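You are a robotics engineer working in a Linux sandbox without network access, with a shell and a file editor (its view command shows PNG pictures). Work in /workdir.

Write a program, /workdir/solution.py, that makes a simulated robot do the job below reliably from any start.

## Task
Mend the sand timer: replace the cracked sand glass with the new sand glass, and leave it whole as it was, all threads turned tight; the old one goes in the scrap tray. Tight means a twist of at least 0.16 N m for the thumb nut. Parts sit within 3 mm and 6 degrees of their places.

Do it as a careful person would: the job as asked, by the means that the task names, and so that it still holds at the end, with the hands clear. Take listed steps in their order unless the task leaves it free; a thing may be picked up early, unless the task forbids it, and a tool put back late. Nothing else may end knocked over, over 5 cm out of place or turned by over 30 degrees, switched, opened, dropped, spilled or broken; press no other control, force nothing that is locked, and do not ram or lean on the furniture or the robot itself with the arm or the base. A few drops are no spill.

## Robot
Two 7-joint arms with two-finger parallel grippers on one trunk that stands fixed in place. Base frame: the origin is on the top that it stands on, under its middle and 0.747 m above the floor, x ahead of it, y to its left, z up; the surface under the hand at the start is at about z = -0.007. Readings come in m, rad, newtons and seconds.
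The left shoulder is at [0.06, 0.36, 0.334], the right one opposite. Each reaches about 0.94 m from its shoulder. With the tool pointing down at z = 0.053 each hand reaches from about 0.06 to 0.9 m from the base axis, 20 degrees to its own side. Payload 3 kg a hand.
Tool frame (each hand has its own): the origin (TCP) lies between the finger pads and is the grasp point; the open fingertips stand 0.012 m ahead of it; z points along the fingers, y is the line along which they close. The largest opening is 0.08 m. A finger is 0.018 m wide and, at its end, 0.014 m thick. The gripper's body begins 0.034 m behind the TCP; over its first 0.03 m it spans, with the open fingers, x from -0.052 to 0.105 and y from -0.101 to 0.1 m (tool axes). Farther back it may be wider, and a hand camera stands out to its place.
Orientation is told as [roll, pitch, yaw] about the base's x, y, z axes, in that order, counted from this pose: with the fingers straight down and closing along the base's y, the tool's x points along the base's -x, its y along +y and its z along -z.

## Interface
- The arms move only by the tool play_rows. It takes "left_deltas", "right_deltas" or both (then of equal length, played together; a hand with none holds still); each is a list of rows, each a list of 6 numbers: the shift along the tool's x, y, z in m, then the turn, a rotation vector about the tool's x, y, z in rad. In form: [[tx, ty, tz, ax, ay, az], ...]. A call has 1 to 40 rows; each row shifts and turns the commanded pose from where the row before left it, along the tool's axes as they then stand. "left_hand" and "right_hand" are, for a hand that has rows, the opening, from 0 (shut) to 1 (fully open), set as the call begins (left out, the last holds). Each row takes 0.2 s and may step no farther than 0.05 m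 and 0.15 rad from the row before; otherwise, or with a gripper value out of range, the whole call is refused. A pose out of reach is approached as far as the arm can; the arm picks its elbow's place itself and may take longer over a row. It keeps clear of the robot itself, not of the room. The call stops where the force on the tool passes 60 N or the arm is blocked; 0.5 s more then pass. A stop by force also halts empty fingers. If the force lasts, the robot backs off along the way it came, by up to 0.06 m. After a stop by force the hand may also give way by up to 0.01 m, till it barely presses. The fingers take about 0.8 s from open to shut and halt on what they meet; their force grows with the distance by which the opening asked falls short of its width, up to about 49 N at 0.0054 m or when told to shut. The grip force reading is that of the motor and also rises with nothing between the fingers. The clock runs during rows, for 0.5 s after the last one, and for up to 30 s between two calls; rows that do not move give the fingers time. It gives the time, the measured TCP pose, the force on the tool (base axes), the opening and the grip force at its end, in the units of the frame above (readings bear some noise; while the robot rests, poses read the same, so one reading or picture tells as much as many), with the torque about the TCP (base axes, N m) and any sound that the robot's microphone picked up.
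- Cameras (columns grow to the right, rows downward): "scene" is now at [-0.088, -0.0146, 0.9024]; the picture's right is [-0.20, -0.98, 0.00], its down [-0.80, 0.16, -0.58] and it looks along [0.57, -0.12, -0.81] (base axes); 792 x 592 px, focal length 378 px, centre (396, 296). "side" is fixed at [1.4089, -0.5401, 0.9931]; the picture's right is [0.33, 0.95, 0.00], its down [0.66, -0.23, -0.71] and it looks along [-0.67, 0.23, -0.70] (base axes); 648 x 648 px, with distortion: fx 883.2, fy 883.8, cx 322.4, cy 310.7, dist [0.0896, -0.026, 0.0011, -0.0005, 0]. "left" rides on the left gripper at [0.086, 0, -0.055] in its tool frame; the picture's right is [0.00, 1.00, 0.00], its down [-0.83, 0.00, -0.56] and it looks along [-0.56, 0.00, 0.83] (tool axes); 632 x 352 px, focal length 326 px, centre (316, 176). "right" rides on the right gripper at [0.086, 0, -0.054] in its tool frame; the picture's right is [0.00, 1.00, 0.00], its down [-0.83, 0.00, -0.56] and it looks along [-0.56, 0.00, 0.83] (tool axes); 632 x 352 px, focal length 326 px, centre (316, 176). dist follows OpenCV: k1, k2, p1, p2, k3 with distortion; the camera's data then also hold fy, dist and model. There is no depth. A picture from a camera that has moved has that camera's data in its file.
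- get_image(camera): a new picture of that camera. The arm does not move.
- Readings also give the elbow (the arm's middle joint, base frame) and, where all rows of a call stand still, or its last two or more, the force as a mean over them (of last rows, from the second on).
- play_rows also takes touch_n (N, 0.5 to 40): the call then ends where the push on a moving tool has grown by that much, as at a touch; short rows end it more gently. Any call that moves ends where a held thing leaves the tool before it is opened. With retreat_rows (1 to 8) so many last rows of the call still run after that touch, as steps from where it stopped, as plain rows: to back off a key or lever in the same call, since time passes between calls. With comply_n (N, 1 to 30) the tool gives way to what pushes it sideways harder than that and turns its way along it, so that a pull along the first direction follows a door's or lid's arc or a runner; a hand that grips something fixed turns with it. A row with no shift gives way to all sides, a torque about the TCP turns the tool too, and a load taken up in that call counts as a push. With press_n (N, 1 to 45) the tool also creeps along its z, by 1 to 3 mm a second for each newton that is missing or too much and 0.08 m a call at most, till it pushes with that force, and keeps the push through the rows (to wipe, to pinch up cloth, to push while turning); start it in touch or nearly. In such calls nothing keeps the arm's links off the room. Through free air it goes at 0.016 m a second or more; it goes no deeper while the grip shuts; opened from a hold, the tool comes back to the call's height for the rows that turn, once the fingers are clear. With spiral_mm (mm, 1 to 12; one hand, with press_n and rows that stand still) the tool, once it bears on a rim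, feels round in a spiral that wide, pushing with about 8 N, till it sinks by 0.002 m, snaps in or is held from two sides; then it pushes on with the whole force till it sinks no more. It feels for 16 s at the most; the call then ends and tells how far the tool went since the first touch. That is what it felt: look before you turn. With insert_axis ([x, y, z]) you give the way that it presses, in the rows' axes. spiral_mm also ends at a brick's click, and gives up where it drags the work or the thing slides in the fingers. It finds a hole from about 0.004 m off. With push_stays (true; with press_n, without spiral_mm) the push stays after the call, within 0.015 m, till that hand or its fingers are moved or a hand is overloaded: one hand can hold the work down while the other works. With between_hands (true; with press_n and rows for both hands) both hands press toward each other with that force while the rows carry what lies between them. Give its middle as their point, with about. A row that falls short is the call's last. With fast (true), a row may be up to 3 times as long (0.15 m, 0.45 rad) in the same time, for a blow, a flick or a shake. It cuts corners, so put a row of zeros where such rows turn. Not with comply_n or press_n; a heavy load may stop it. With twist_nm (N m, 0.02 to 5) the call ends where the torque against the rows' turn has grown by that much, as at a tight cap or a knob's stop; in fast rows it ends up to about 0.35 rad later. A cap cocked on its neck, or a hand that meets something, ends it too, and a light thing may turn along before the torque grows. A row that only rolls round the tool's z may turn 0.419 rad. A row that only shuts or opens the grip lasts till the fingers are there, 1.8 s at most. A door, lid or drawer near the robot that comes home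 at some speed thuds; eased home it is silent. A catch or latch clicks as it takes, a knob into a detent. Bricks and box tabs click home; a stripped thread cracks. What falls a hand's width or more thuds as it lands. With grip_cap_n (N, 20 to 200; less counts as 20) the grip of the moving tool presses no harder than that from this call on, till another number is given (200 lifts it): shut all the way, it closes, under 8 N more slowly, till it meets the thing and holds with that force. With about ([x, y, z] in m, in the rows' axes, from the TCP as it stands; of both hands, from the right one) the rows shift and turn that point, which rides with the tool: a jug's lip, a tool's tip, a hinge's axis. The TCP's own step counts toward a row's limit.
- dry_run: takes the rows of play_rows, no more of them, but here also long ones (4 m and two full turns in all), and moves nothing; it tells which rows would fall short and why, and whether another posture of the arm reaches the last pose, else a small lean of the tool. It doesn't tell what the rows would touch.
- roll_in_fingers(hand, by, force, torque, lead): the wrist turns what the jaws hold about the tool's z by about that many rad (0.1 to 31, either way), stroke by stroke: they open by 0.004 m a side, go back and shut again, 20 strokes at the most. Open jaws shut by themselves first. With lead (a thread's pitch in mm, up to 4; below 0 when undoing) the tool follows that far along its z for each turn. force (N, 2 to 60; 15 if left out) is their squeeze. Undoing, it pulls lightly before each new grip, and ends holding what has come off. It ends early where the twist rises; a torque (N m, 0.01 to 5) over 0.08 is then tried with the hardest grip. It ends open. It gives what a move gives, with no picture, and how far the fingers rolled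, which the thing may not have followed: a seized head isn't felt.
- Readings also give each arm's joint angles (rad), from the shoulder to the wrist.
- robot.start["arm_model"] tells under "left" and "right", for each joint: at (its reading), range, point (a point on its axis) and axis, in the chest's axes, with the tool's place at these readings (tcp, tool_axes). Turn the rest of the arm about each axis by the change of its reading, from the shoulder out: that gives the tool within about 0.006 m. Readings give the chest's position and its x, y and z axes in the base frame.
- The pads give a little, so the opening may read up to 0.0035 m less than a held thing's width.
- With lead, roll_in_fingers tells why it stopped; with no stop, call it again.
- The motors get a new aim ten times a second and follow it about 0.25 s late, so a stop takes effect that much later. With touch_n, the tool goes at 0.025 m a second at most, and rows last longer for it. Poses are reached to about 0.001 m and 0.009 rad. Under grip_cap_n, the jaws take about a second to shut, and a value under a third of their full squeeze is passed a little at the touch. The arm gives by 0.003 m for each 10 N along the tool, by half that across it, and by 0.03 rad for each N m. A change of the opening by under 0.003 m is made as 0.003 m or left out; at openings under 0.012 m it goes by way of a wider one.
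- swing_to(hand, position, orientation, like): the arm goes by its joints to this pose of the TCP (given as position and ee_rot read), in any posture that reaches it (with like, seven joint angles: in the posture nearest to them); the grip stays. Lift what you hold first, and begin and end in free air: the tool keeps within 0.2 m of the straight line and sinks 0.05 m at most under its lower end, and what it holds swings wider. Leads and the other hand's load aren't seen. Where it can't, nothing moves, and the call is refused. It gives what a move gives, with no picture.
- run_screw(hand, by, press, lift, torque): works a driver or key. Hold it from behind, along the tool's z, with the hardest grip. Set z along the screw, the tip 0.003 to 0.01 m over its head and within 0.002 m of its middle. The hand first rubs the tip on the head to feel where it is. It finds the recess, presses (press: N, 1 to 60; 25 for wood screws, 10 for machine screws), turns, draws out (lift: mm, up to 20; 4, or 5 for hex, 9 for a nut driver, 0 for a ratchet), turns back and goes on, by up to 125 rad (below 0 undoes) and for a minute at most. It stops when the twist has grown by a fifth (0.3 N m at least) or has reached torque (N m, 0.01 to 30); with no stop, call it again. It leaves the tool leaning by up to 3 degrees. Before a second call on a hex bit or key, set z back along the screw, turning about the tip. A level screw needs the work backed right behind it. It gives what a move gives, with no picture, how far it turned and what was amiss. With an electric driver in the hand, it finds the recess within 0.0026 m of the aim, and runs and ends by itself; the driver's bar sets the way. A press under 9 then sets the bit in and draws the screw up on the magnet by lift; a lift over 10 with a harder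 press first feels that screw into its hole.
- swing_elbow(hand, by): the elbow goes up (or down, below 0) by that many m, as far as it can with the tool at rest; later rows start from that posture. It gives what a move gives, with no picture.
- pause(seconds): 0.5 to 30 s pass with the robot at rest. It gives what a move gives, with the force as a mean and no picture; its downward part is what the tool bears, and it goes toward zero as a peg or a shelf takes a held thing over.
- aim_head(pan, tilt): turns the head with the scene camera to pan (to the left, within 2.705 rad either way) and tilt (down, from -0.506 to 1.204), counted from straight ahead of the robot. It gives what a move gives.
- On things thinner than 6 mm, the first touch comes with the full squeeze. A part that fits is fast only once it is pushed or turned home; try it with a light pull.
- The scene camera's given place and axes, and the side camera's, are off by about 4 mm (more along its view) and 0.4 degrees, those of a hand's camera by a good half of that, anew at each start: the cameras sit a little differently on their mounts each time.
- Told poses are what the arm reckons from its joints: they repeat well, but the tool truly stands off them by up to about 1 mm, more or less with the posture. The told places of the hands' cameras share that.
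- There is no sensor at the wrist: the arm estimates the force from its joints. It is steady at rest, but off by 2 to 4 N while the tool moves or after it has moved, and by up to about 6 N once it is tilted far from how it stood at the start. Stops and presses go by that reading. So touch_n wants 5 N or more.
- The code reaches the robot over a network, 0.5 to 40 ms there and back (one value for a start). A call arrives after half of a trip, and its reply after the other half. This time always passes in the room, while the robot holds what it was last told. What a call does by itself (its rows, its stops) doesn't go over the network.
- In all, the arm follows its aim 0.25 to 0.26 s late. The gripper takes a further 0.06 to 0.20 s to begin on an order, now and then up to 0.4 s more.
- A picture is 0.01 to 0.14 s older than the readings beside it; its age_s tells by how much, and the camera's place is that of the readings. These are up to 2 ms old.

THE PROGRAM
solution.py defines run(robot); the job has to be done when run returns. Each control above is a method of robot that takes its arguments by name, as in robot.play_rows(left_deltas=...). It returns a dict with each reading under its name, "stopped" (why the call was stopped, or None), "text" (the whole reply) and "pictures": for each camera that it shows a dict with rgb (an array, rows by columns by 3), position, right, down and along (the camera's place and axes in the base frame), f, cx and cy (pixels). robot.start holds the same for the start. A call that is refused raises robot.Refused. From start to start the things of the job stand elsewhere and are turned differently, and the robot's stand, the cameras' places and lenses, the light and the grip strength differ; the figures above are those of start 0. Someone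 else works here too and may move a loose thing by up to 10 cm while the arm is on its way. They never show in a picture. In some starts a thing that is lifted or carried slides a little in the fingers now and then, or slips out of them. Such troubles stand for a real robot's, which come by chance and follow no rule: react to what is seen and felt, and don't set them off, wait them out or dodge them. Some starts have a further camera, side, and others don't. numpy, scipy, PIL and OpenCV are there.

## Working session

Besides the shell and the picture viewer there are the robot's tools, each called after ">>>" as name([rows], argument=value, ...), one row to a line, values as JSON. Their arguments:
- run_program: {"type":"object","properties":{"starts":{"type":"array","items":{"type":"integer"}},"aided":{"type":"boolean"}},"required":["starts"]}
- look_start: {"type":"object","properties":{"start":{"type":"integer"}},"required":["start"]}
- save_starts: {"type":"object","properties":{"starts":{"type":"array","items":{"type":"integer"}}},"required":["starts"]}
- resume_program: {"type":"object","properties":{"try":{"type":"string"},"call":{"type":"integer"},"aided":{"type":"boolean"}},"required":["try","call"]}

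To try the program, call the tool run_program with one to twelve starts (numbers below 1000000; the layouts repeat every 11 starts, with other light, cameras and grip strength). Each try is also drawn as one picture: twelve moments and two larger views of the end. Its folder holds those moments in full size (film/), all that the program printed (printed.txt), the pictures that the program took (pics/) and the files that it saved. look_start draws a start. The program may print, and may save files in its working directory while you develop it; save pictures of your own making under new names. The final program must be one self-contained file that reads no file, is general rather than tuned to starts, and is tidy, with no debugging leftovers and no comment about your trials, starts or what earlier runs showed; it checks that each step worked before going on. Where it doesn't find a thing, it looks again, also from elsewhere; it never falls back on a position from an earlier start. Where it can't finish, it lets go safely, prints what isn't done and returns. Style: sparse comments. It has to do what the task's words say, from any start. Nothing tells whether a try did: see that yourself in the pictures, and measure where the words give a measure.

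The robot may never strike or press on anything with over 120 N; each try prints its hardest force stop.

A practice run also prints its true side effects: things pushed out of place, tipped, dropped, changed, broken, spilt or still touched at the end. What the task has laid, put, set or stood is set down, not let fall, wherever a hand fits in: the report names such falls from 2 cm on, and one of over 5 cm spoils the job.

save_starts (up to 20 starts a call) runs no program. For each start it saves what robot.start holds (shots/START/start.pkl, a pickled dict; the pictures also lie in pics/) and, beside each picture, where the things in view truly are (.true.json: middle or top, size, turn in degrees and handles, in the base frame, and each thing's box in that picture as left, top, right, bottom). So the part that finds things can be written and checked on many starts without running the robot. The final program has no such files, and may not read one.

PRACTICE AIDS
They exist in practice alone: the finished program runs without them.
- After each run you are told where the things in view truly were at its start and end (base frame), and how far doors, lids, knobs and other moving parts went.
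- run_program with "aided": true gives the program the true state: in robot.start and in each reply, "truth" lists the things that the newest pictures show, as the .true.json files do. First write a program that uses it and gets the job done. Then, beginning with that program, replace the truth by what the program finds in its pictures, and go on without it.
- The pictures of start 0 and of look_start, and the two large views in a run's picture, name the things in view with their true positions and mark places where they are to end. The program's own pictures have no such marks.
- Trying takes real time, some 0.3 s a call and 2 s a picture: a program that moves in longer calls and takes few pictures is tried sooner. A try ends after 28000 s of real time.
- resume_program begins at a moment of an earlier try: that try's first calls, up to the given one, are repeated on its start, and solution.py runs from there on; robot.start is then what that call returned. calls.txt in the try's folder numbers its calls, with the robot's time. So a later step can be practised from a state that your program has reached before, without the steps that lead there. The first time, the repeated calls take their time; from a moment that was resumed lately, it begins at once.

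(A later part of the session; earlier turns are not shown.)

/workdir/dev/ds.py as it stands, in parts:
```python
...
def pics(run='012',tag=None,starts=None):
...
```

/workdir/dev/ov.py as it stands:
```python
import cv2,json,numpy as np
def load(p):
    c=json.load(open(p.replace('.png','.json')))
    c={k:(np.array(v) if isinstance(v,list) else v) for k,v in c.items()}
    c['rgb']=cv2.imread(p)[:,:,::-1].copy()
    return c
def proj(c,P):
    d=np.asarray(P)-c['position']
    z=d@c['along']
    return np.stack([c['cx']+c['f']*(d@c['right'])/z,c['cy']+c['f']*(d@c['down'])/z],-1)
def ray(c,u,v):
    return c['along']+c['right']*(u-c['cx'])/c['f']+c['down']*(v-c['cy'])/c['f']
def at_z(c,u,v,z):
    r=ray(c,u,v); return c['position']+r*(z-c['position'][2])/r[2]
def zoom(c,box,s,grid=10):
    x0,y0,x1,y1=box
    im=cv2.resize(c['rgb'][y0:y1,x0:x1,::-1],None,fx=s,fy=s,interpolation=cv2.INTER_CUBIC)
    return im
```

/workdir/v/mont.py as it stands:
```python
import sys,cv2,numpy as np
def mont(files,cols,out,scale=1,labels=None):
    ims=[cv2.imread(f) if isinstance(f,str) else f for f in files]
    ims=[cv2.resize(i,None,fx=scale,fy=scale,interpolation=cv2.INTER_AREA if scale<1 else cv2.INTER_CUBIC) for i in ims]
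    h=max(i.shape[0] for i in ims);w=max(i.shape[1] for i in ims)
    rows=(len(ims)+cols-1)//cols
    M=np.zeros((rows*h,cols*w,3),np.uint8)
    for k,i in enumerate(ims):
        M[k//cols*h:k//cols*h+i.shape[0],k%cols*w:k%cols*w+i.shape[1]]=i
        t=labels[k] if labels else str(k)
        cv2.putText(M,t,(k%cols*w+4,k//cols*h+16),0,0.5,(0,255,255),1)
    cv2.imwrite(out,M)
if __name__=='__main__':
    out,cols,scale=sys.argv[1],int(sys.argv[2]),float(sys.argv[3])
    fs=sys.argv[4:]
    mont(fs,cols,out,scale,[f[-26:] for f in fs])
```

```bash
cd /workdir && cat src/c_view.py && cat dev/vis.py dev/ds.py
```

```text
# ---------------------------------------------------------------- seeing

class Pose(namedtuple("Pose", "p R")):
    def apply(self, points):
        return points @ self.R.T + self.p

    def local(self, points):
        return (points - self.p) @ self.R

    def __matmul__(self, other):
        return Pose(self.apply(other.p), self.R @ other.R)

    def inverse(self):
        return Pose(self.local(np.zeros(3)), self.R.T)

    def nudged(self, d):
        """Shifted in the outer axes and turned about its own."""
        return Pose(self.p + d[:3], self.R @ Rotation.from_rotvec(d[3:]).as_matrix())

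    @property
    def yaw(self):
        return math.atan2(self.R[1, 0], self.R[0, 0])

    @property
    def tilt(self):
        return math.acos(np.clip(self.R[2, 2], -1, 1))


def upright(p, yaw=0.0):
    return Pose(np.array(p, float), turn_z(yaw))


class View:
    """A picture, its camera and its edges."""
    BINS = 8

    def __init__(self, picture):
        self.rgb = picture["rgb"]
        self.f, self.centre = picture["f"], np.array([picture["cx"], picture["cy"]]) - 0.5
        if picture.get("dist") is not None:
            lens = np.array([[self.f, 0, picture["cx"]], [0, picture.get("fy", self.f), picture["cy"]], [0, 0, 1]])
            plain = lens.copy()
            plain[1, 1] = self.f
            self.rgb = cv2.undistort(self.rgb, lens, np.array(picture["dist"], float), None, plain)
        axes = Rotation.from_matrix(np.array([picture[k] for k in ("right", "down", "along")], float).T)
        self.camera = Pose(np.array(picture["position"], float), axes.as_matrix())
        self.covered = np.zeros(self.rgb.shape[:2], np.uint8)
        self.tree = self.gaps = None

    def project(self, points, camera=None):
        q = (camera or self.camera).local(points)
        return q[..., :2] / np.maximum(q[..., 2:], 1e-3) * self.f + self.centre

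    def on_level(self, pixels, z):
        ray = np.concatenate([(pixels - self.centre) / self.f, np.ones(np.shape(pixels)[:-1] + (1,))], -1)
        ray = ray @ self.camera.R.T
        return self.camera.p + ray * (z - self.camera.p[2]) / np.minimum(ray[..., 2:], -1e-3)

    def cover(self, points):
        cv2.fillConvexPoly(self.covered, cv2.convexHull(np.int32(self.project(points).clip(-9999, 9999))), 1)

    def cells(self, pixels):
        """Rows and columns of pixels, and whether each is in open view."""
        height, width = self.covered.shape
        col, row = np.moveaxis(np.rint(pixels).astype(int), -1, 0)
        inside = (col > 1) & (col < width - 2) & (row > 1) & (row < height - 2)
        row, col = row.clip(0, height - 1), col.clip(0, width - 1)
        return row, col, inside & (self.covered[row, col] == 0)

    def find_edges(self):
        if self.tree is not None:
            return
        image = cv2.GaussianBlur(np.log(self.rgb.astype(np.float32) + 60), (0, 0), 0.9)
        gx, gy = (cv2.Scharr(image, cv2.CV_32F, *d) / 32 for d in ((1, 0), (0, 1)))
        xx, yy, xy = ((a * b).sum(2) for a, b in ((gx, gx), (gy, gy), (gx, gy)))
        power = np.sqrt(np.hypot(xx - yy, 2 * xy))
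        row, col = np.nonzero(power > max(0.012, 3 * np.median(power)))
        angle = 0.5 * np.arctan2(2 * xy[row, col], (xx - yy)[row, col])
        normal = np.c_[np.cos(angle), np.sin(angle)]
        here = power[row, col]
        fore, aft = (ndimage.map_coordinates(power, [row + k * normal[:, 1], col + k * normal[:, 0]], order=1,
                                             mode="nearest") for k in (1, -1))
        peak = (here > fore) & (here >= aft)
        shift = 0.5 * (fore - aft)[peak] / (2 * here - fore - aft)[peak]
        self.edges = np.c_[col, row][peak] + normal[peak] * shift[:, None]
        self.angles = angle[peak]
        self.tree = cKDTree(self.keys(self.edges, self.angles))

    @staticmethod
    def keys(pixels, angles):
        return np.c_[pixels, 2.5 * np.cos(2 * angles), 2.5 * np.sin(2 * angles)]

    def edge_gaps(self):
        """For each direction, the distance from every pixel to an edge that runs that way."""
        if self.gaps is None:
            self.find_edges()
            row, col, _ = self.cells(self.edges)
            self.gaps = np.empty((self.BINS,) + self.covered.shape, np.float32)
            for k in range(self.BINS):
                alike = np.abs(wrap(self.angles - k * math.pi / self.BINS, math.pi)) < 0.85 * math.pi / self.BINS
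                blank = np.ones(self.covered.shape, np.uint8)
                blank[row[alike], col[alike]] = 0
                self.gaps[k] = cv2.distanceTransform(blank, cv2.DIST_L2, 3)
        return self.gaps

    def contour(self, solids, pose, spacing=2.0, camera=None):
        """The model's outline in its own axes, with each point's pixel and edge direction."""
        camera = camera or self.camera
        eye = pose.local(camera.p)
        step = spacing * np.linalg.norm(eye - solids[0].at) / self.f
        points, tangents, owner = outline(solids, eye, step)
        pixels = self.project(pose.apply(points), camera)
        along = self.project(pose.apply(points + 1e-4 * tangents), camera) - pixels
        return points, pixels, np.arctan2(along[:, 0], -along[:, 1]), owner

    def match(self, solids, pose, camera=None):
        """Outline points in open view, their normals, the nearest like edges and the distances to them."""
        self.find_edges()
        points, pixels, angles, owner = self.contour(solids, pose, camera=camera)
        keep = self.cells(pixels)[2]
        gap, index = self.tree.query(self.keys(pixels[keep], angles[keep]))
        normals = np.c_[np.cos(angles), np.sin(angles)][keep]
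        return points[keep], normals, self.edges[index.clip(0, len(self.edges) - 1)], gap, owner[keep]

    def score(self, solids, pose, part=None):
        """The share of the outline (of the first `part` solids) that lies on edges; 0 if too little is in view."""
        _, _, _, gap, owner = self.match(solids, pose)
        if part:
            gap = gap[owner < 100 * part]
        return float(np.exp(-(gap / 1.6) ** 4).mean()) if len(gap) >= 12 else 0.0

    def scan(self, solids, pose, shifts, slack):
        """A quick score of the model at each of many shifts."""
        gaps = self.edge_gaps()
        points, _, angles, _ = self.contour(solids, pose, 3.0)
        pick = np.linspace(0, len(points) - 1, min(len(points), 160)).astype(int)
        bins = np.rint(angles[pick] / math.pi * self.BINS).astype(int) % self.BINS
        row, col, seen = self.cells(self.project(pose.apply(points[pick]) + shifts[:, None]))
        hits = np.exp(-(gaps[bins, row, col] / slack) ** 2) * seen
        return hits.sum(1) / np.maximum(seen.sum(1), 0.5 * len(pick))


def refine(views, solids, pose, spread, mount_spread=(0,) * 6):
    """Pull a pose, and optionally the camera's mount, onto the edges; spread is how far each may be off."""
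    spread = np.r_[spread, mount_spread].astype(float)
    free = np.flatnonzero(spread)
    change = np.zeros(12)

    def placed(d):
        mount = upright([0, 0, 0]).nudged(d[6:])
        return pose.nudged(d[:6]), [v.camera @ mount for v in views]

    for reach in (3.0, 2.2, 1.6, 1.4):
        now, cameras = placed(change)
        pairs = []
        for view, camera in zip(views, cameras):
            points, normals, edges, gap, _ = view.match(solids, now, camera)
            near = gap < reach + 0.5
            pairs.append((points[near], normals[near], edges[near]))

        def errors(x):
            change[free] = x * spread[free]
            now, cameras = placed(change)
            out = [((view.project(now.apply(points), camera) - edges) * normals).sum(1)
                   for view, camera, (points, normals, edges) in zip(views, cameras, pairs)]
            out = np.concatenate(out) / (reach / 3)
            return np.r_[np.sign(out) * np.sqrt(np.log1p(out ** 2)) * 0.6, x]

        change[free] = least_squares(errors, change[free] / spread[free], diff_step=None, max_nfev=12).x * spread[free]
    return placed(change)[0], upright([0, 0, 0]).nudged(change[6:])


import sys,json,glob,pickle
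sys.path[:0]=['/workdir/dev','/workdir/v']
exec(''.join(open(f).read() for f in sorted(glob.glob('/workdir/src/[a-f]_*.py'))))
import ov
from ds import pics
from mont import mont
def lv(f): return View(ov.load(f))
def draw(v,items,s=2,edges=False,box=None):
    im=cv2.resize(v.rgb[:,:,::-1],None,fx=s,fy=s,interpolation=cv2.INTER_CUBIC)
    if edges:
        v.find_edges()
        for u in v.edges: cv2.circle(im,tuple(np.int32((u+0.5)*s)),0,(255,255,0),-1)
    for so,po in items:
        pts,n,e,gap,o=v.match(so,po)
        for u,g in zip(v.project(po.apply(pts)),gap): cv2.circle(im,tuple(np.int32((u+0.5)*s)),1,(0,255,0) if g<1.6 else (0,0,255),-1)
    if box: im=im[box[1]*s:box[3]*s,box[0]*s:box[2]*s]
    return im
def T(t,name,i=0): return [x for x in t['truth'] if x['name']==name][i]
def tframe(t):
    f=T(t,'timer frame'); return upright(np.array(f['centre'])-[0,0,0.0853],math.radians(f['yaw']+90))
def timer(nuts=(0,1,2)):
    s=moved(DISC,UP*PLATE_Z)+FRAME
    for k in nuts: s=s+moved(NUT,POSTS[k]+UP*NUT_Z)
    return s
def grid(r,step,rz=0,sz=None):
    a=np.arange(-r,r+1e-9,step); z=np.arange(-rz,rz+1e-9,sz or step)
    return np.stack(np.meshgrid(a,a,z),-1).reshape(-1,3)
def single(v,S,p,r=0.009,rz=0.009):
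    g=grid(r,0.001,rz,0.0015); sc=v.scan(S,p,g,2.5); p=Pose(p.p+g[sc.argmax()],p.R)
    return refine([v],S,p,[.003,.003,.003,0,0,.05])[0]
def calib(vs,S,p0):
    P=[single(v,S,p0) for v in vs]
    A=np.concatenate([np.c_[np.eye(3),-v.camera.R] for v in vs]+[np.c_[np.zeros((3,3)),np.eye(3)*0.1]])
    x=np.linalg.lstsq(A,np.concatenate([q.p for q in P]+[np.zeros(3)]),rcond=None)[0]
    m0=upright(x[3:])
    for v in vs: v.camera=v.camera@m0
    q,m=refine(vs,S,Pose(x[:3],P[0].R),[.003,.003,.003,0,0,.05],[.002]*3+[.005]*3)
    for v in vs: v.camera=v.camera@m
    return q,m0@m
def shape_stats(items,names):
    acc={}
    for v,S,q in items:
        pts,n,e,gap,o=v.match(S,q)
        u=v.project(q.apply(pts)); res=((e-u)*n).sum(1)
        at=np.array([S[i//100].at for i in o]); rad=unit((pts-at)*[1,1,0])
        jr=((v.project(q.apply(pts+1e-3*rad))-u)*n).sum(1); jz=((v.project(q.apply(pts+1e-3*UP))-u)*n).sum(1)
        for i in range(len(o)):
            key=(names[o[i]//100],o[i]%100,tuple(np.round(S[o[i]//100].profile[o[i]%50]*1000,2).tolist()))
            acc.setdefault(key,[]).append((jr[i],jz[i],res[i],gap[i]))
    for key in sorted(acc):
        a=np.array(acc[key]); ok=a[:,3]<3.0
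        if ok.sum()<10: print(key,len(a),'few'); continue
        r=least_squares(lambda x:np.r_[a[ok,:2]@x-a[ok,2],x*1.0],[0,0],loss='cauchy',f_scale=0.5)
        print(key,len(a),'hit %.2f'%(a[:,3]<1.6).mean(),'dr %.2f dz %.2f'%tuple(r.x),'mad %.2f'%np.median(np.abs(r.fun)))
import json,glob,os
def pics(run='012',tag=None,starts=None):
    out=[]
    for d in sorted(glob.glob(f'/workdir/runs/{run}_start*'),key=lambda d:int(d.split('start')[1])):
        s=int(d.split('start')[1])
        if starts and s not in starts: continue
        if not os.path.exists(d+'/truth.json'): continue
        T=json.load(open(d+'/truth.json'))
        F=sorted([f for f in glob.glob(d+'/pics/*.png') if not os.path.basename(f).startswith('000')],key=lambda f:int(os.path.basename(f).split('_')[0]))
        for f,t in zip(F,T.values()):
            if tag and t['tag'] not in (tag if isinstance(tag,(list,tuple)) else [tag]): continue
            out.append((s,f,t))
    return out
```

```bash
cd /workdir && cat dev/lib1.py && cat dev/e10.py
```

```text
import math, json, pickle
import numpy as np
import cv2
from scipy.spatial.transform import Rotation as Rot

R0 = np.diag([-1.0, 1.0, -1.0])
def rot_of(rpy): return Rot.from_euler('xyz', rpy).as_matrix() @ R0
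def down(yaw): return rot_of([0, 0, yaw])
LOG=open('log.txt','w')
def log(*a):
    print(*a,file=LOG,flush=True)
def f(v): return '['+','.join('%g'%x for x in np.round(v,4))+']'
Z=[0.]*6
class B:
    def __init__(s, robot):
        s.r = robot; s.st = dict(robot.start); s.n=0; s.seen={}
        s.left=A(s,'left'); s.right=A(s,'right')
    def call(s, name, **k):
        o = getattr(s.r, name)(**k)
        s.n+=1
        s.st.update(o)
        return o
    def pic(s,c):
        o=s.call('get_image',camera=c); log(s.n,'pic',c)
        return o['pictures'][c]
    def things(s,name):
        return [t for t in s.st['truth'] if t['name']==name]
    def tr(s,*names):
        log('      ',' '.join('%s%s y%g t%s'%(t['name'][:7],f(t.get('centre',[0])),t['yaw'],t.get('tilt')) for t in s.st['truth'] if any(n in t['name'] for n in names)))
class A:
    def __init__(s,b,h):
        s.b=b;s.h=h;s.sync()
    def g(s,k): return s.b.st[s.h+'_'+k]
    def pose(s): return np.array(s.g('position'), float), rot_of(s.g('ee_rot'))
    def sync(s): s.p,s.R=s.pose()
    def brief(s,tag,o):
        L=[l for l in o['text'].split('\n') if not l.startswith(('right','chest','head','left','time','stops so'))]
        log(s.b.n,tag,s.b.st['time_s'],'p',f(s.g('position')),'e',f((s.pose()[0]-s.p)*1000),f(s.g('ee_rot')),'F',f(s.g('ft_force')),'T',f(s.g('ft_torque')),s.g('opening'),s.g('gripper_force'),*L)
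    def play(s,rows,tag='',hand=None,**k):
        for i in range(0,len(rows),40):
            a={s.h+'_deltas':[[float(v) for v in r] for r in rows[i:i+40]]}
            if hand is not None: a[s.h+'_hand']=float(hand)
            o=s.b.call('play_rows',**a,**k)
            for r in rows[i:i+40]:
                s.p=s.p+s.R@np.array(r[:3]); s.R=s.R@Rot.from_rotvec(r[3:]).as_matrix()
            s.brief(tag,o)
            if o['stopped'] or 'press_n' in k: s.p=s.pose()[0]; break
        return o
    def go(s,p,R=None,tag='go',step=0.04,hand=None,still=0,**k):
        p=np.array(p,float)
        if R is None: R=s.R
        rv = Rot.from_matrix(s.R.T @ R).as_rotvec()
        n = int(max(1, math.ceil(np.linalg.norm(p-s.p)/step), math.ceil(np.linalg.norm(rv)/0.14)))
        rows=[np.r_[(s.R @ Rot.from_rotvec(rv*i/n).as_matrix()).T @ (p-s.p)/n, rv/n] for i in range(n)]
        return s.play(rows+[Z]*still,tag,hand,**k)
    def by(s,d,tag='by',**k): return s.go(s.p+np.array(d),None,tag,**k)
    def settle(s,p,n=2):
        for i in range(n):
            e=np.array(p)-s.pose()[0]
            if np.linalg.norm(e)<0.0005: break
            s.by(e,'settle')
        s.p=np.array(p,float)
    def grip(s,w,**k): return s.play([Z],'grip',hand=w/0.08,**k)
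    def roll(s,a,dz=0,rate=0.41,tag='roll',**k):
        m=math.ceil(abs(a)/rate)
        return s.play([[0,0,dz/m,0,0,a/m]]*m,tag,**k)
    def room(s):
        q=s.g('joint angles')[6]
        return (2.0-q,q+3.57) if s.h=='right' else (q+3.57,2.0-q)
def run(robot):
    b=B(robot)
    TR={}
    def pic(a,tag):
        b.pic(a.h); TR[b.n]=dict(tag=tag,truth=b.st['truth'],p=a.g('position'),rpy=a.g('ee_rot'),open=a.g('opening'))
        json.dump(TR,open('truth.json','w'))
    c=np.array(b.things('timer frame')[0]['centre'])
    g=np.array(b.things('new sand glass')[0]['centre'])
    t=b.things('scrap tray')[0]; t=np.array(t.get('top',t.get('centre')))
    z0=c[2]-0.085
    def C(n,i=0): return np.array(b.things(n)[i]['centre'])
    def az(a,p): return math.atan2(p[1]-(0.36 if a.h=='left' else -0.36),p[0]-0.06)
    def park(a): a.go([a.p[0],a.p[1],0.42]); a.go([0.3,0.62 if a is b.left else -0.62,0.42],down(az(a,[0.3,0.62 if a is b.left else -0.62])))
    a,o=(b.right,b.left) if c[1]<0.06 else (b.left,b.right)
    park(o)
    a.go([c[0],c[1],0.36],down(az(a,c))); pic(a,'timer_high')
    a.go([c[0],c[1],z0+0.24]); pic(a,'timer')
    s=1 if a.h=='left' else -1
    a.roll(-s*1.3); pic(a,'timer'); a.roll(s*4.0); pic(a,'timer'); 
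    n=C('thumb nut',0)
    a.go([n[0],n[1],z0+0.21],hand=0.375); pic(a,'nut_near')
    a.roll(-s*2.7); pic(a,'nut_near')
    a.settle([n[0],n[1],z0+0.21]); a.by([0,0,-0.033],step=0.012); pic(a,'nut_open'); a.grip(0); pic(a,'nut_held'); a.grip(0.03); a.by([0,0,0.08],hand=0.375)
    if a is b.left: park(a); a=b.right
    a.go([t[0],t[1],0.3],down(az(a,t)),hand=1); pic(a,'tray')
    park(a); b.pic('scene'); TR[b.n]=dict(tag='scene',truth=b.st['truth'])
    a=b.left
    a.go([g[0],g[1],0.33],down(az(a,g))); pic(a,'glass_high')
    g=C('new sand glass')
    a.go([g[0],g[1],z0+0.22],hand=0.55); pic(a,'glass')
    a.roll(2.0); pic(a,'glass')
    a.roll(-2.0)
    g=C('new sand glass')
    a.go([g[0],g[1],z0+0.16]); a.settle([g[0],g[1],z0+0.16]); pic(a,'glass_near')
    a.by([0,0,-0.034],step=0.01)
    hard=int(c[0]*1000)%2
    a.grip(0,grip_cap_n=200 if hard else 35); pic(a,'glass_grip')
    a.by([0,0,0.06],step=0.02); pic(a,'glass_held'); b.tr('new')
    print(hard,a.g('gripper_force'),a.g('opening'),b.things('new sand glass')[0]['tilt'])
    a.by([0,0,-0.05],step=0.02); a.by([0,0,-0.015],step=0.002,touch_n=5); a.grip(0.045); a.by([0,0,0.08])
```

View /workdir/start0/pics/000_scene.png

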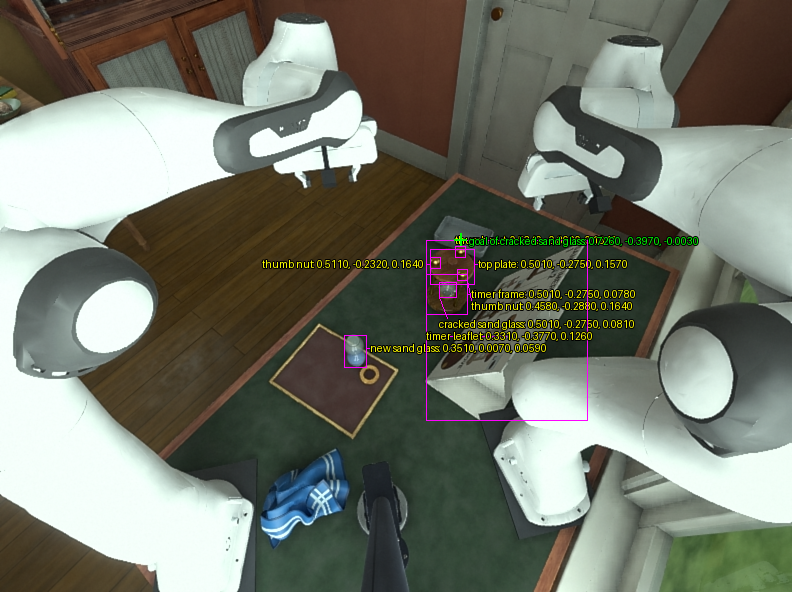

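```bash
cd /workdir && cat v/mont.py v/lg.sh dev/ov.py; ls shots/0 shots/0/pics; cat shots/0/pics/*scene.true.json | head -c 4000; ls runs/012_start0 runs/012_start0/pics | head -60
```

```text
import sys,cv2,numpy as np
def mont(files,cols,out,scale=1,labels=None):
    ims=[cv2.imread(f) if isinstance(f,str) else f for f in files]
    ims=[cv2.resize(i,None,fx=scale,fy=scale,interpolation=cv2.INTER_AREA if scale<1 else cv2.INTER_CUBIC) for i in ims]
    h=max(i.shape[0] for i in ims);w=max(i.shape[1] for i in ims)
    rows=(len(ims)+cols-1)//cols
    M=np.zeros((rows*h,cols*w,3),np.uint8)
    for k,i in enumerate(ims):
        M[k//cols*h:k//cols*h+i.shape[0],k%cols*w:k%cols*w+i.shape[1]]=i
        t=labels[k] if labels else str(k)
        cv2.putText(M,t,(k%cols*w+4,k//cols*h+16),0,0.5,(0,255,255),1)
    cv2.imwrite(out,M)
if __name__=='__main__':
    out,cols,scale=sys.argv[1],int(sys.argv[2]),float(sys.argv[3])
    fs=sys.argv[4:]
    mont(fs,cols,out,scale,[f[-26:] for f in fs])
#!/bin/bash
grep -v -E " pic | go |settle" $1 | sed 's/ e \[[^]]*\]//; s/(left hand)//; s/; the commanded pose.*//;s/the force on the tool changed by as much as was asked/touch/' | awk '/^  /{printf "%s",$0;next}{printf "\n%s",$0}' | tr -s ' ' | cut -c1-240
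import cv2,json,numpy as np
def load(p):
    c=json.load(open(p.replace('.png','.json')))
    c={k:(np.array(v) if isinstance(v,list) else v) for k,v in c.items()}
    c['rgb']=cv2.imread(p)[:,:,::-1].copy()
    return c
def proj(c,P):
    d=np.asarray(P)-c['position']
    z=d@c['along']
    return np.stack([c['cx']+c['f']*(d@c['right'])/z,c['cy']+c['f']*(d@c['down'])/z],-1)
def ray(c,u,v):
    return c['along']+c['right']*(u-c['cx'])/c['f']+c['down']*(v-c['cy'])/c['f']
def at_z(c,u,v,z):
    r=ray(c,u,v); return c['position']+r*(z-c['position'][2])/r[2]
def zoom(c,box,s,grid=10):
    x0,y0,x1,y1=box
    im=cv2.resize(c['rgb'][y0:y1,x0:x1,::-1],None,fx=s,fy=s,interpolation=cv2.INTER_CUBIC)
    return im
shots/0:
pics
start.pkl

shots/0/pics:
000_left.json
000_left.png
000_left.true.json
000_right.json
000_right.png
000_right.true.json
000_scene.json
000_scene.png
000_scene.true.json
000_side.json
000_side.png
000_side.true.json
{"time_s": 0.0, "things": [{"name": "timer frame", "centre": [0.501, -0.275, 0.078], "size": [0.116, 0.116, 0.17], "yaw": 107.0, "tilt": 0, "foot_top_z": [-0.007, 0.164], "box": [426, 274, 467, 314]}, {"name": "new sand glass", "centre": [0.351, 0.007, 0.059], "size": [0.047, 0.047, 0.116], "yaw": 42.0, "tilt": 0, "foot_top_z": [0.001, 0.117], "box": [344, 335, 366, 367]}, {"name": "top plate", "centre": [0.501, -0.275, 0.157], "size": [0.115, 0.115, 0.026], "yaw": 107.0, "tilt": 0, "foot_top_z": [0.144, 0.17], "box": [430, 249, 474, 284]}, {"name": "thumb nut", "centre": [0.458, -0.288, 0.164], "size": [0.024, 0.023, 0.02], "yaw": 107.0, "tilt": 0, "foot_top_z": [0.154, 0.174], "box": [457, 269, 467, 280]}, {"name": "thumb nut", "centre": [0.534, -0.306, 0.164], "size": [0.024, 0.023, 0.02], "yaw": 107.0, "tilt": 0, "foot_top_z": [0.154, 0.174],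 "box": [455, 246, 465, 257]}, {"name": "thumb nut", "centre": [0.511, -0.232, 0.164], "size": [0.024, 0.023, 0.02], "yaw": 107.0, "tilt": 0, "foot_top_z": [0.154, 0.174], "box": [430, 257, 440, 268]}, {"name": "cracked sand glass", "centre": [0.501, -0.275, 0.081], "size": [0.047, 0.047, 0.116], "yaw": 107.0, "tilt": 0, "foot_top_z": [0.023, 0.139], "box": [439, 282, 456, 297]}, {"name": "scrap tray", "top": [0.726, -0.397, -0.003], "size": [0.104, 0.164], "yaw": 141.0}, {"name": "timer leaflet", "centre": [0.331, -0.377, 0.126], "size": [0.42, 0.193, 0.265], "yaw": 131.0, "tilt": 0, "foot_top_z": [-0.007, 0.259], "box": [426, 240, 587, 420]}]}runs/012_start0:
calls.txt
film
film.png
log.txt
pics
printed.txt
solution.py
truth.json

runs/012_start0/pics:
000_left.json
000_left.png
000_right.json
000_right.png
000_scene.json
000_scene.png
000_side.json
000_side.png
005_right.json
005_right.png
007_right.json
007_right.png
009_right.json
009_right.png
012_right.json
012_right.png
014_right.json
014_right.png
016_right.json
016_right.png
021_right.json
021_right.png
023_right.json
023_right.png
028_right.json
028_right.png
032_scene.json
032_scene.png
034_left.json
034_left.png
037_left.json
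037_left.png
039_left.json
039_left.png
045_left.json
045_left.png
048_left.json
048_left.png
050_left.json
050_left.png
```

```bash
cd /workdir && cat > /tmp/a.py <<'E'
exec(open('/workdir/dev/vis.py').read())
L=pics('012','scene')
ims=[cv2.imread(f)[130:560,150:720] for s,f,t in L]
mont(ims,4,'v/a.png',0.8,[str(s) for s,f,t in L])
for s,f,t in L:
    c=ov.load(f); print(s,c['position'],c['f'],[(x['name'][:9],x.get('centre',x.get('top')),x['yaw']) for x in t['truth'] if x['name'] in('timer leaflet','scrap tray')])
E
python /tmp/a.py
```

```text
0 [-0.0881 -0.0146  0.9024] 378.0 [('scrap tra', [0.726, -0.397, -0.003], 141.0), ('timer lea', [0.331, -0.377, 0.126], 131.0)]
1 [-0.0916 -0.0168  0.8988] 305.3 [('scrap tra', [0.67, -0.399, 0.002], 137.0)]
2 [-0.0947  0.0058  0.8938] 375.6 [('scrap tra', [0.39, -0.261, 0.0], 54.0)]
4 [-0.0944 -0.0088  0.8945] 295.8 [('scrap tra', [0.414, -0.284, 0.002], 112.0)]
5 [-0.0884 -0.0086  0.9007] 349.9 [('scrap tra', [0.754, -0.347, -0.001], 108.0)]
6 [-0.091  -0.0096  0.898 ] 336.2 [('scrap tra', [0.502, -0.276, -0.004], 67.0)]
7 [-0.0879  0.0075  0.9012] 303.2 [('scrap tra', [0.49, -0.223, -0.001], 104.0)]
8 [-0.0897 -0.0152  0.9006] 342.6 [('scrap tra', [0.661, -0.448, -0.006], 126.0)]
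9 [-0.0907  0.0074  0.8981] 363.0 [('scrap tra', [0.517, -0.245, -0.005], 63.0)]
10 [-0.0862  0.0031  0.9028] 366.3 [('scrap tra', [0.514, -0.151, -0.002], 130.0)]
14 [-0.0869 -0.007   0.9025] 347.7 [('scrap tra', [0.497, -0.222, 0.0], 103.0)]
18 [-0.0864  0.0052  0.9028] 352.2 [('scrap tra', [0.49, -0.223, -0.001], 104.0)]
```

View /workdir/v/a.png

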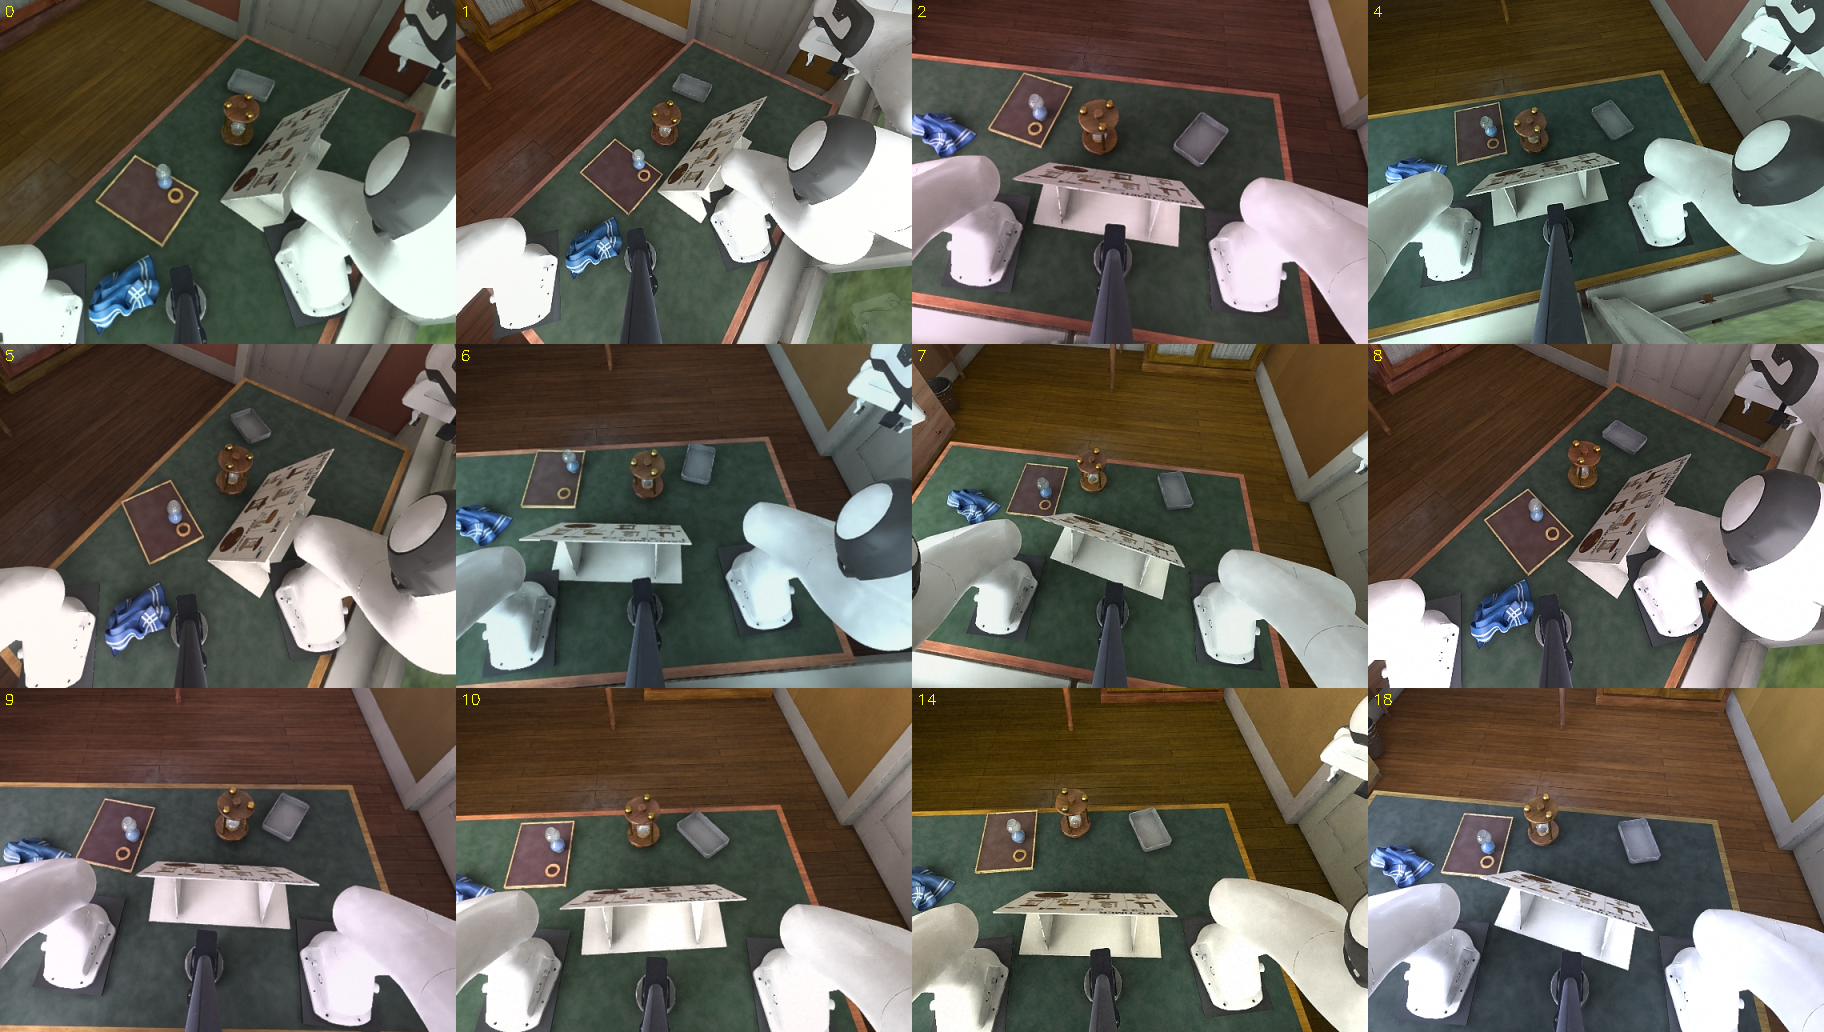

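```bash
cd /workdir && cat > /tmp/a.py <<'E'
exec(open('/workdir/dev/vis.py').read())
L=pics('012','tray',[0,2,9])
ims=[cv2.imread(f) for s,f,t in L]
L=pics('012','nut_held',[2])+pics('012','nut_open',[2])+pics('012','glass_held',[9])
ims+=[cv2.imread(f) for s,f,t in L]
mont(ims,3,'v/a.png',0.9)
E
python /tmp/a.py; cat dev/cal4.py | head -30; python -c "
import pickle;print(pickle.load(open('/workdir/dev/mounts.pkl','rb')))" | head -20
```

```text
exec(open('/workdir/dev/vis.py').read())
Z=np.array([10,14,19,24,29,34,40,47,54,58.]); Rr=np.array([14.8,17.8,21.3,23,23.3,22.7,20.3,15,7.5,3.2]); sand=np.array([22.,33.])
def model():
    B=list(zip(Rr,Z))
    return [solid([(14.8,2)]+B+[(r,116-z) for r,z in B[-2::-1]]+[(14.8,114),(13,116),(0,116)],opaque=False),solid([tuple(sand)],opaque=False)]+blind([solid([(13.5, 1), (13.5, 10), (17, 15), (20.5, 21), (22.2, 27), (22, 32)])])
it=[]
for s,f,t in pics(tag=['glass','glass_near','glass_grip']):
    v=lv(f); v.covered[262:,:272 if t['tag']=='glass_grip' else 250]=1; v.covered[262:,360 if t['tag']=='glass_grip' else 382:]=1
    it.append([v,upright(np.array(T(t,'new sand glass')['centre'])-[0,0,0.058])])
for rnd in range(4):
    S=model(); rows=[]; rs=[]; sc_=[]
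    for x in it:
        v,p=x
        if rnd in(0,2):
            g=grid(0.007,0.001,0.009,0.0015); sc=v.scan(S,p,g,2.0); p=Pose(p.p+g[sc.argmax()],p.R)
        q=x[1]=refine([v],S,p,[.003,.003,.003,0,0,0])[0]; sc_.append(v.score(S,q))
        pts,n,e,gap,o=v.match(S,q); u=v.project(q.apply(pts)); res=((e-u)*n).sum(1); rad=unit(pts*[1,1,0])
        jr=((v.project(q.apply(pts+1e-3*rad))-u)*n).sum(1); jz=((v.project(q.apply(pts+1e-3*UP))-u)*n).sum(1)
        z=pts[:,2]*1000; z=np.minimum(z,116-z)
        W=np.stack([np.interp(z,Z,np.eye(len(Z))[k]) for k in range(len(Z))],1)*jr[:,None]*(o<100)[:,None]*(z>9.9)[:,None]
        W=np.c_[W,jr*(o>=100),jz*(o>=100)]
        ok=gap<3.2; rows.append(W[ok]); rs.append(res[ok])
    A=np.concatenate(rows); b=np.concatenate(rs)
    d=least_squares(lambda x:np.r_[A@x-b,x*2,np.diff(x[:-2])*3],np.zeros(len(Z)+2),loss='cauchy',f_scale=0.8).x
    Rr=Rr+d[:-2]; sand=sand+d[-2:]; print(np.mean(sc_),np.round(Rr,1),sand)
S=model(); shape_stats([(v,S,q) for v,q in it],['glass','sand'])
mont([draw(v,[(S,q)],s=3,box=(230,60,400,345)) for v,q in (it[3],it[19],it[26],it[33])],4,'v/b.png',0.85)
{0: (array([ 0.50124556, -0.27504468, -0.00232429]), array([[-0.9574916 ,  0.28846115,  0.        ],
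       [-0.28846115, -0.9574916 ,  0.        ],
       [ 0.        ,  0.        ,  1.        ]]), array([-1.49723160e-04,  4.62974746e-03,  7.35988083e-05]), array([[ 0.99999419,  0.00252733, -0.00228564],
       [-0.002531  ,  0.99999551, -0.00160541],
       [ 0.00228157,  0.00161118,  0.9999961 ]]), 'right'), 1: (array([ 0.44116881, -0.19977033, -0.00614016]), array([[-0.90287513,  0.42990291,  0.        ],
       [-0.42990291, -0.90287513,  0.        ],
       [ 0.        ,  0.        ,  1.        ]]), array([3.65880531e-04, 3.13037542e-04, 1.86606093e-05]), array([[ 9.99999654e-01, -7.89097453e-04,  2.62573774e-04],
       [ 7.89519115e-04,  9.99998393e-01, -1.60967143e-03],
       [-2.61303164e-04,  1.60987819e-03,  9.99998670e-01]]), 'right'), 2: (array([ 0.36396754,  0.070199  , -0.00732246]), array([[-0.93932704,  0.34302291,  0.        ],
       [-0.34302291, -0.93932704,  0.        ],
       [ 0.        ,  0.        ,  1.        ]]), array([-0.00195001,  0.00119024, -0.00035002]), array([[ 9.99985061e-01,  3.18220575e-03,  4.44419114e-03],
       [-3.18666397e-03,  9.99994426e-01,  9.96434951e-04],
       [-4.44099551e-03, -1.01058221e-03,  9.99989628e-01]]), 'left'), 4: (array([ 0.35997266,  0.054155  , -0.01045918]), array([[-0.8404007 ,  0.54196556,  0.        ],
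       [-0.54196556, -0.8404007 ,  0.        ],
       [ 0.        ,  0.        ,  1.        ]]), array([ 1.82491452e-03, -3.61303694e-03,  3.09628812e-05]), array([[ 9.99993994e-01, -1.62009222e-03, -3.06380278e-03],
       [ 1.62125555e-03,  9.99998615e-01,  3.77255085e-04],
       [ 3.06318735e-03, -3.82220026e-04,  9.99995235e-01]]), 'right'), 5: (array([ 0.47167015, -0.2068171 , -0.00273684]), array([[-0.16153344,  0.98686724,  0.        ],
       [-0.98686724, -0.16153344,  0.        ],
       [ 0.        ,  0.        ,  1.        ]]), array([-0.00131883,  0.0005742 , -0.00354693]), array([[ 0.99999827,  0.00109806, -0.00150441],
       [-0.00110202,  0.99999592, -0.00263468],
```

View /workdir/v/a.png

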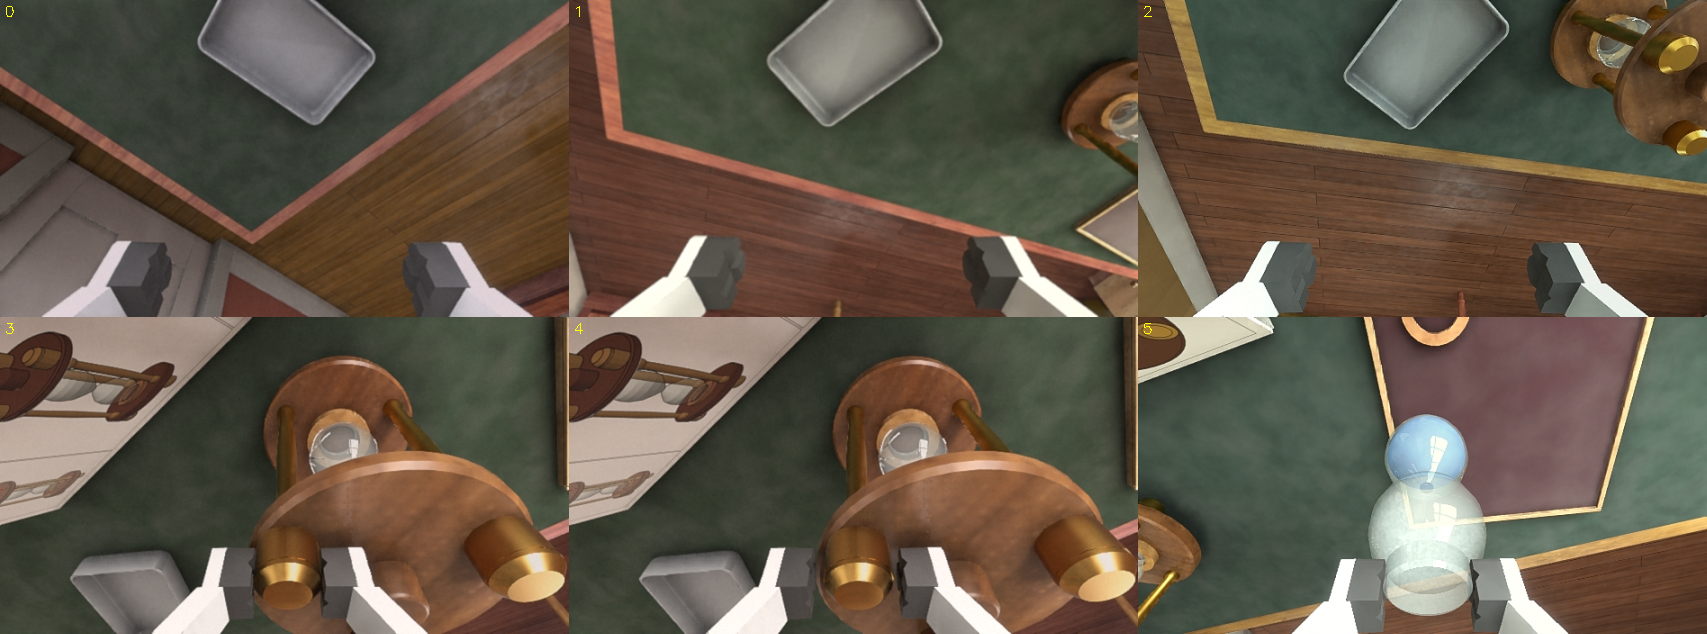

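```bash
cd /workdir && cat > /tmp/a.py <<'E'
import json,glob,cv2,numpy as np
for s in range(20):
    t=json.load(open(f'shots/{s}/pics/000_scene.true.json'))['things']
    print(s,[(x['name'][:9],x['size']) for x in t if x['name'] in('scrap tray',)],len(t),len(glob.glob(f'shots/{s}/pics/*side.png')),end=' | ')
import sys; sys.path.insert(0,'dev'); import ov
best=None
for s in range(20):
    for f in glob.glob(f'shots/{s}/pics/*side.true.json'):
        for x in json.load(open(f))['things']:
            if 'leaflet' in x['name']:
                b=x['box']; a=(b[2]-b[0])*(b[3]-b[1])
                if best is None or a>best[0]: best=(a,f,b)
print(best)
b=best[2]; im=cv2.imread(best[1].replace('.true.json','.png'))[b[1]:b[3],b[0]:b[2]]
cv2.imwrite('v/a.png',cv2.resize(im,None,fx=3,fy=3,interpolation=cv2.INTER_CUBIC))
E
python /tmp/a.py
```

```text
0 [('scrap tra', [0.104, 0.164])] 9 1 | 1 [('scrap tra', [0.104, 0.164]), ('scrap tra', [0.11, 0.17, 0.03])] 9 1 | 2 [('scrap tra', [0.104, 0.164]), ('scrap tra', [0.11, 0.17, 0.03])] 10 1 | 3 [('scrap tra', [0.104, 0.164]), ('scrap tra', [0.11, 0.17, 0.03])] 10 1 | 4 [('scrap tra', [0.104, 0.164]), ('scrap tra', [0.11, 0.17, 0.03])] 10 1 | 5 [('scrap tra', [0.104, 0.164])] 10 1 | 6 [('scrap tra', [0.104, 0.164]), ('scrap tra', [0.11, 0.17, 0.03])] 11 1 | 7 [('scrap tra', [0.104, 0.164]), ('scrap tra', [0.11, 0.17, 0.03])] 10 1 | 8 [('scrap tra', [0.104, 0.164]), ('scrap tra', [0.11, 0.17, 0.03])] 10 1 | 9 [('scrap tra', [0.104, 0.164]), ('scrap tra', [0.11, 0.17, 0.03])] 9 1 | 10 [('scrap tra', [0.104, 0.164]), ('scrap tra', [0.11, 0.17, 0.03])] 9 1 | 11 [('scrap tra', [0.104, 0.164])] 9 1 | 12 [('scrap tra', [0.104, 0.164]), ('scrap tra', [0.11, 0.17, 0.03])] 10 1 | 13 [('scrap tra', [0.104, 0.164])] 9 1 | 14 [('scrap tra', [0.104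, 0.164]), ('scrap tra', [0.11, 0.17, 0.03])] 10 1 | 15 [('scrap tra', [0.104, 0.164]), ('scrap tra', [0.11, 0.17, 0.03])] 10 1 | 16 [('scrap tra', [0.104, 0.164])] 10 1 | 17 [('scrap tra', [0.104, 0.164]), ('scrap tra', [0.11, 0.17, 0.03])] 10 1 | 18 [('scrap tra', [0.104, 0.164]), ('scrap tra', [0.11, 0.17, 0.03])] 10 1 | 19 [('scrap tra', [0.104, 0.164])] 9 1 | (106848, 'shots/19/pics/000_side.true.json', [65, 14, 383, 350])
```

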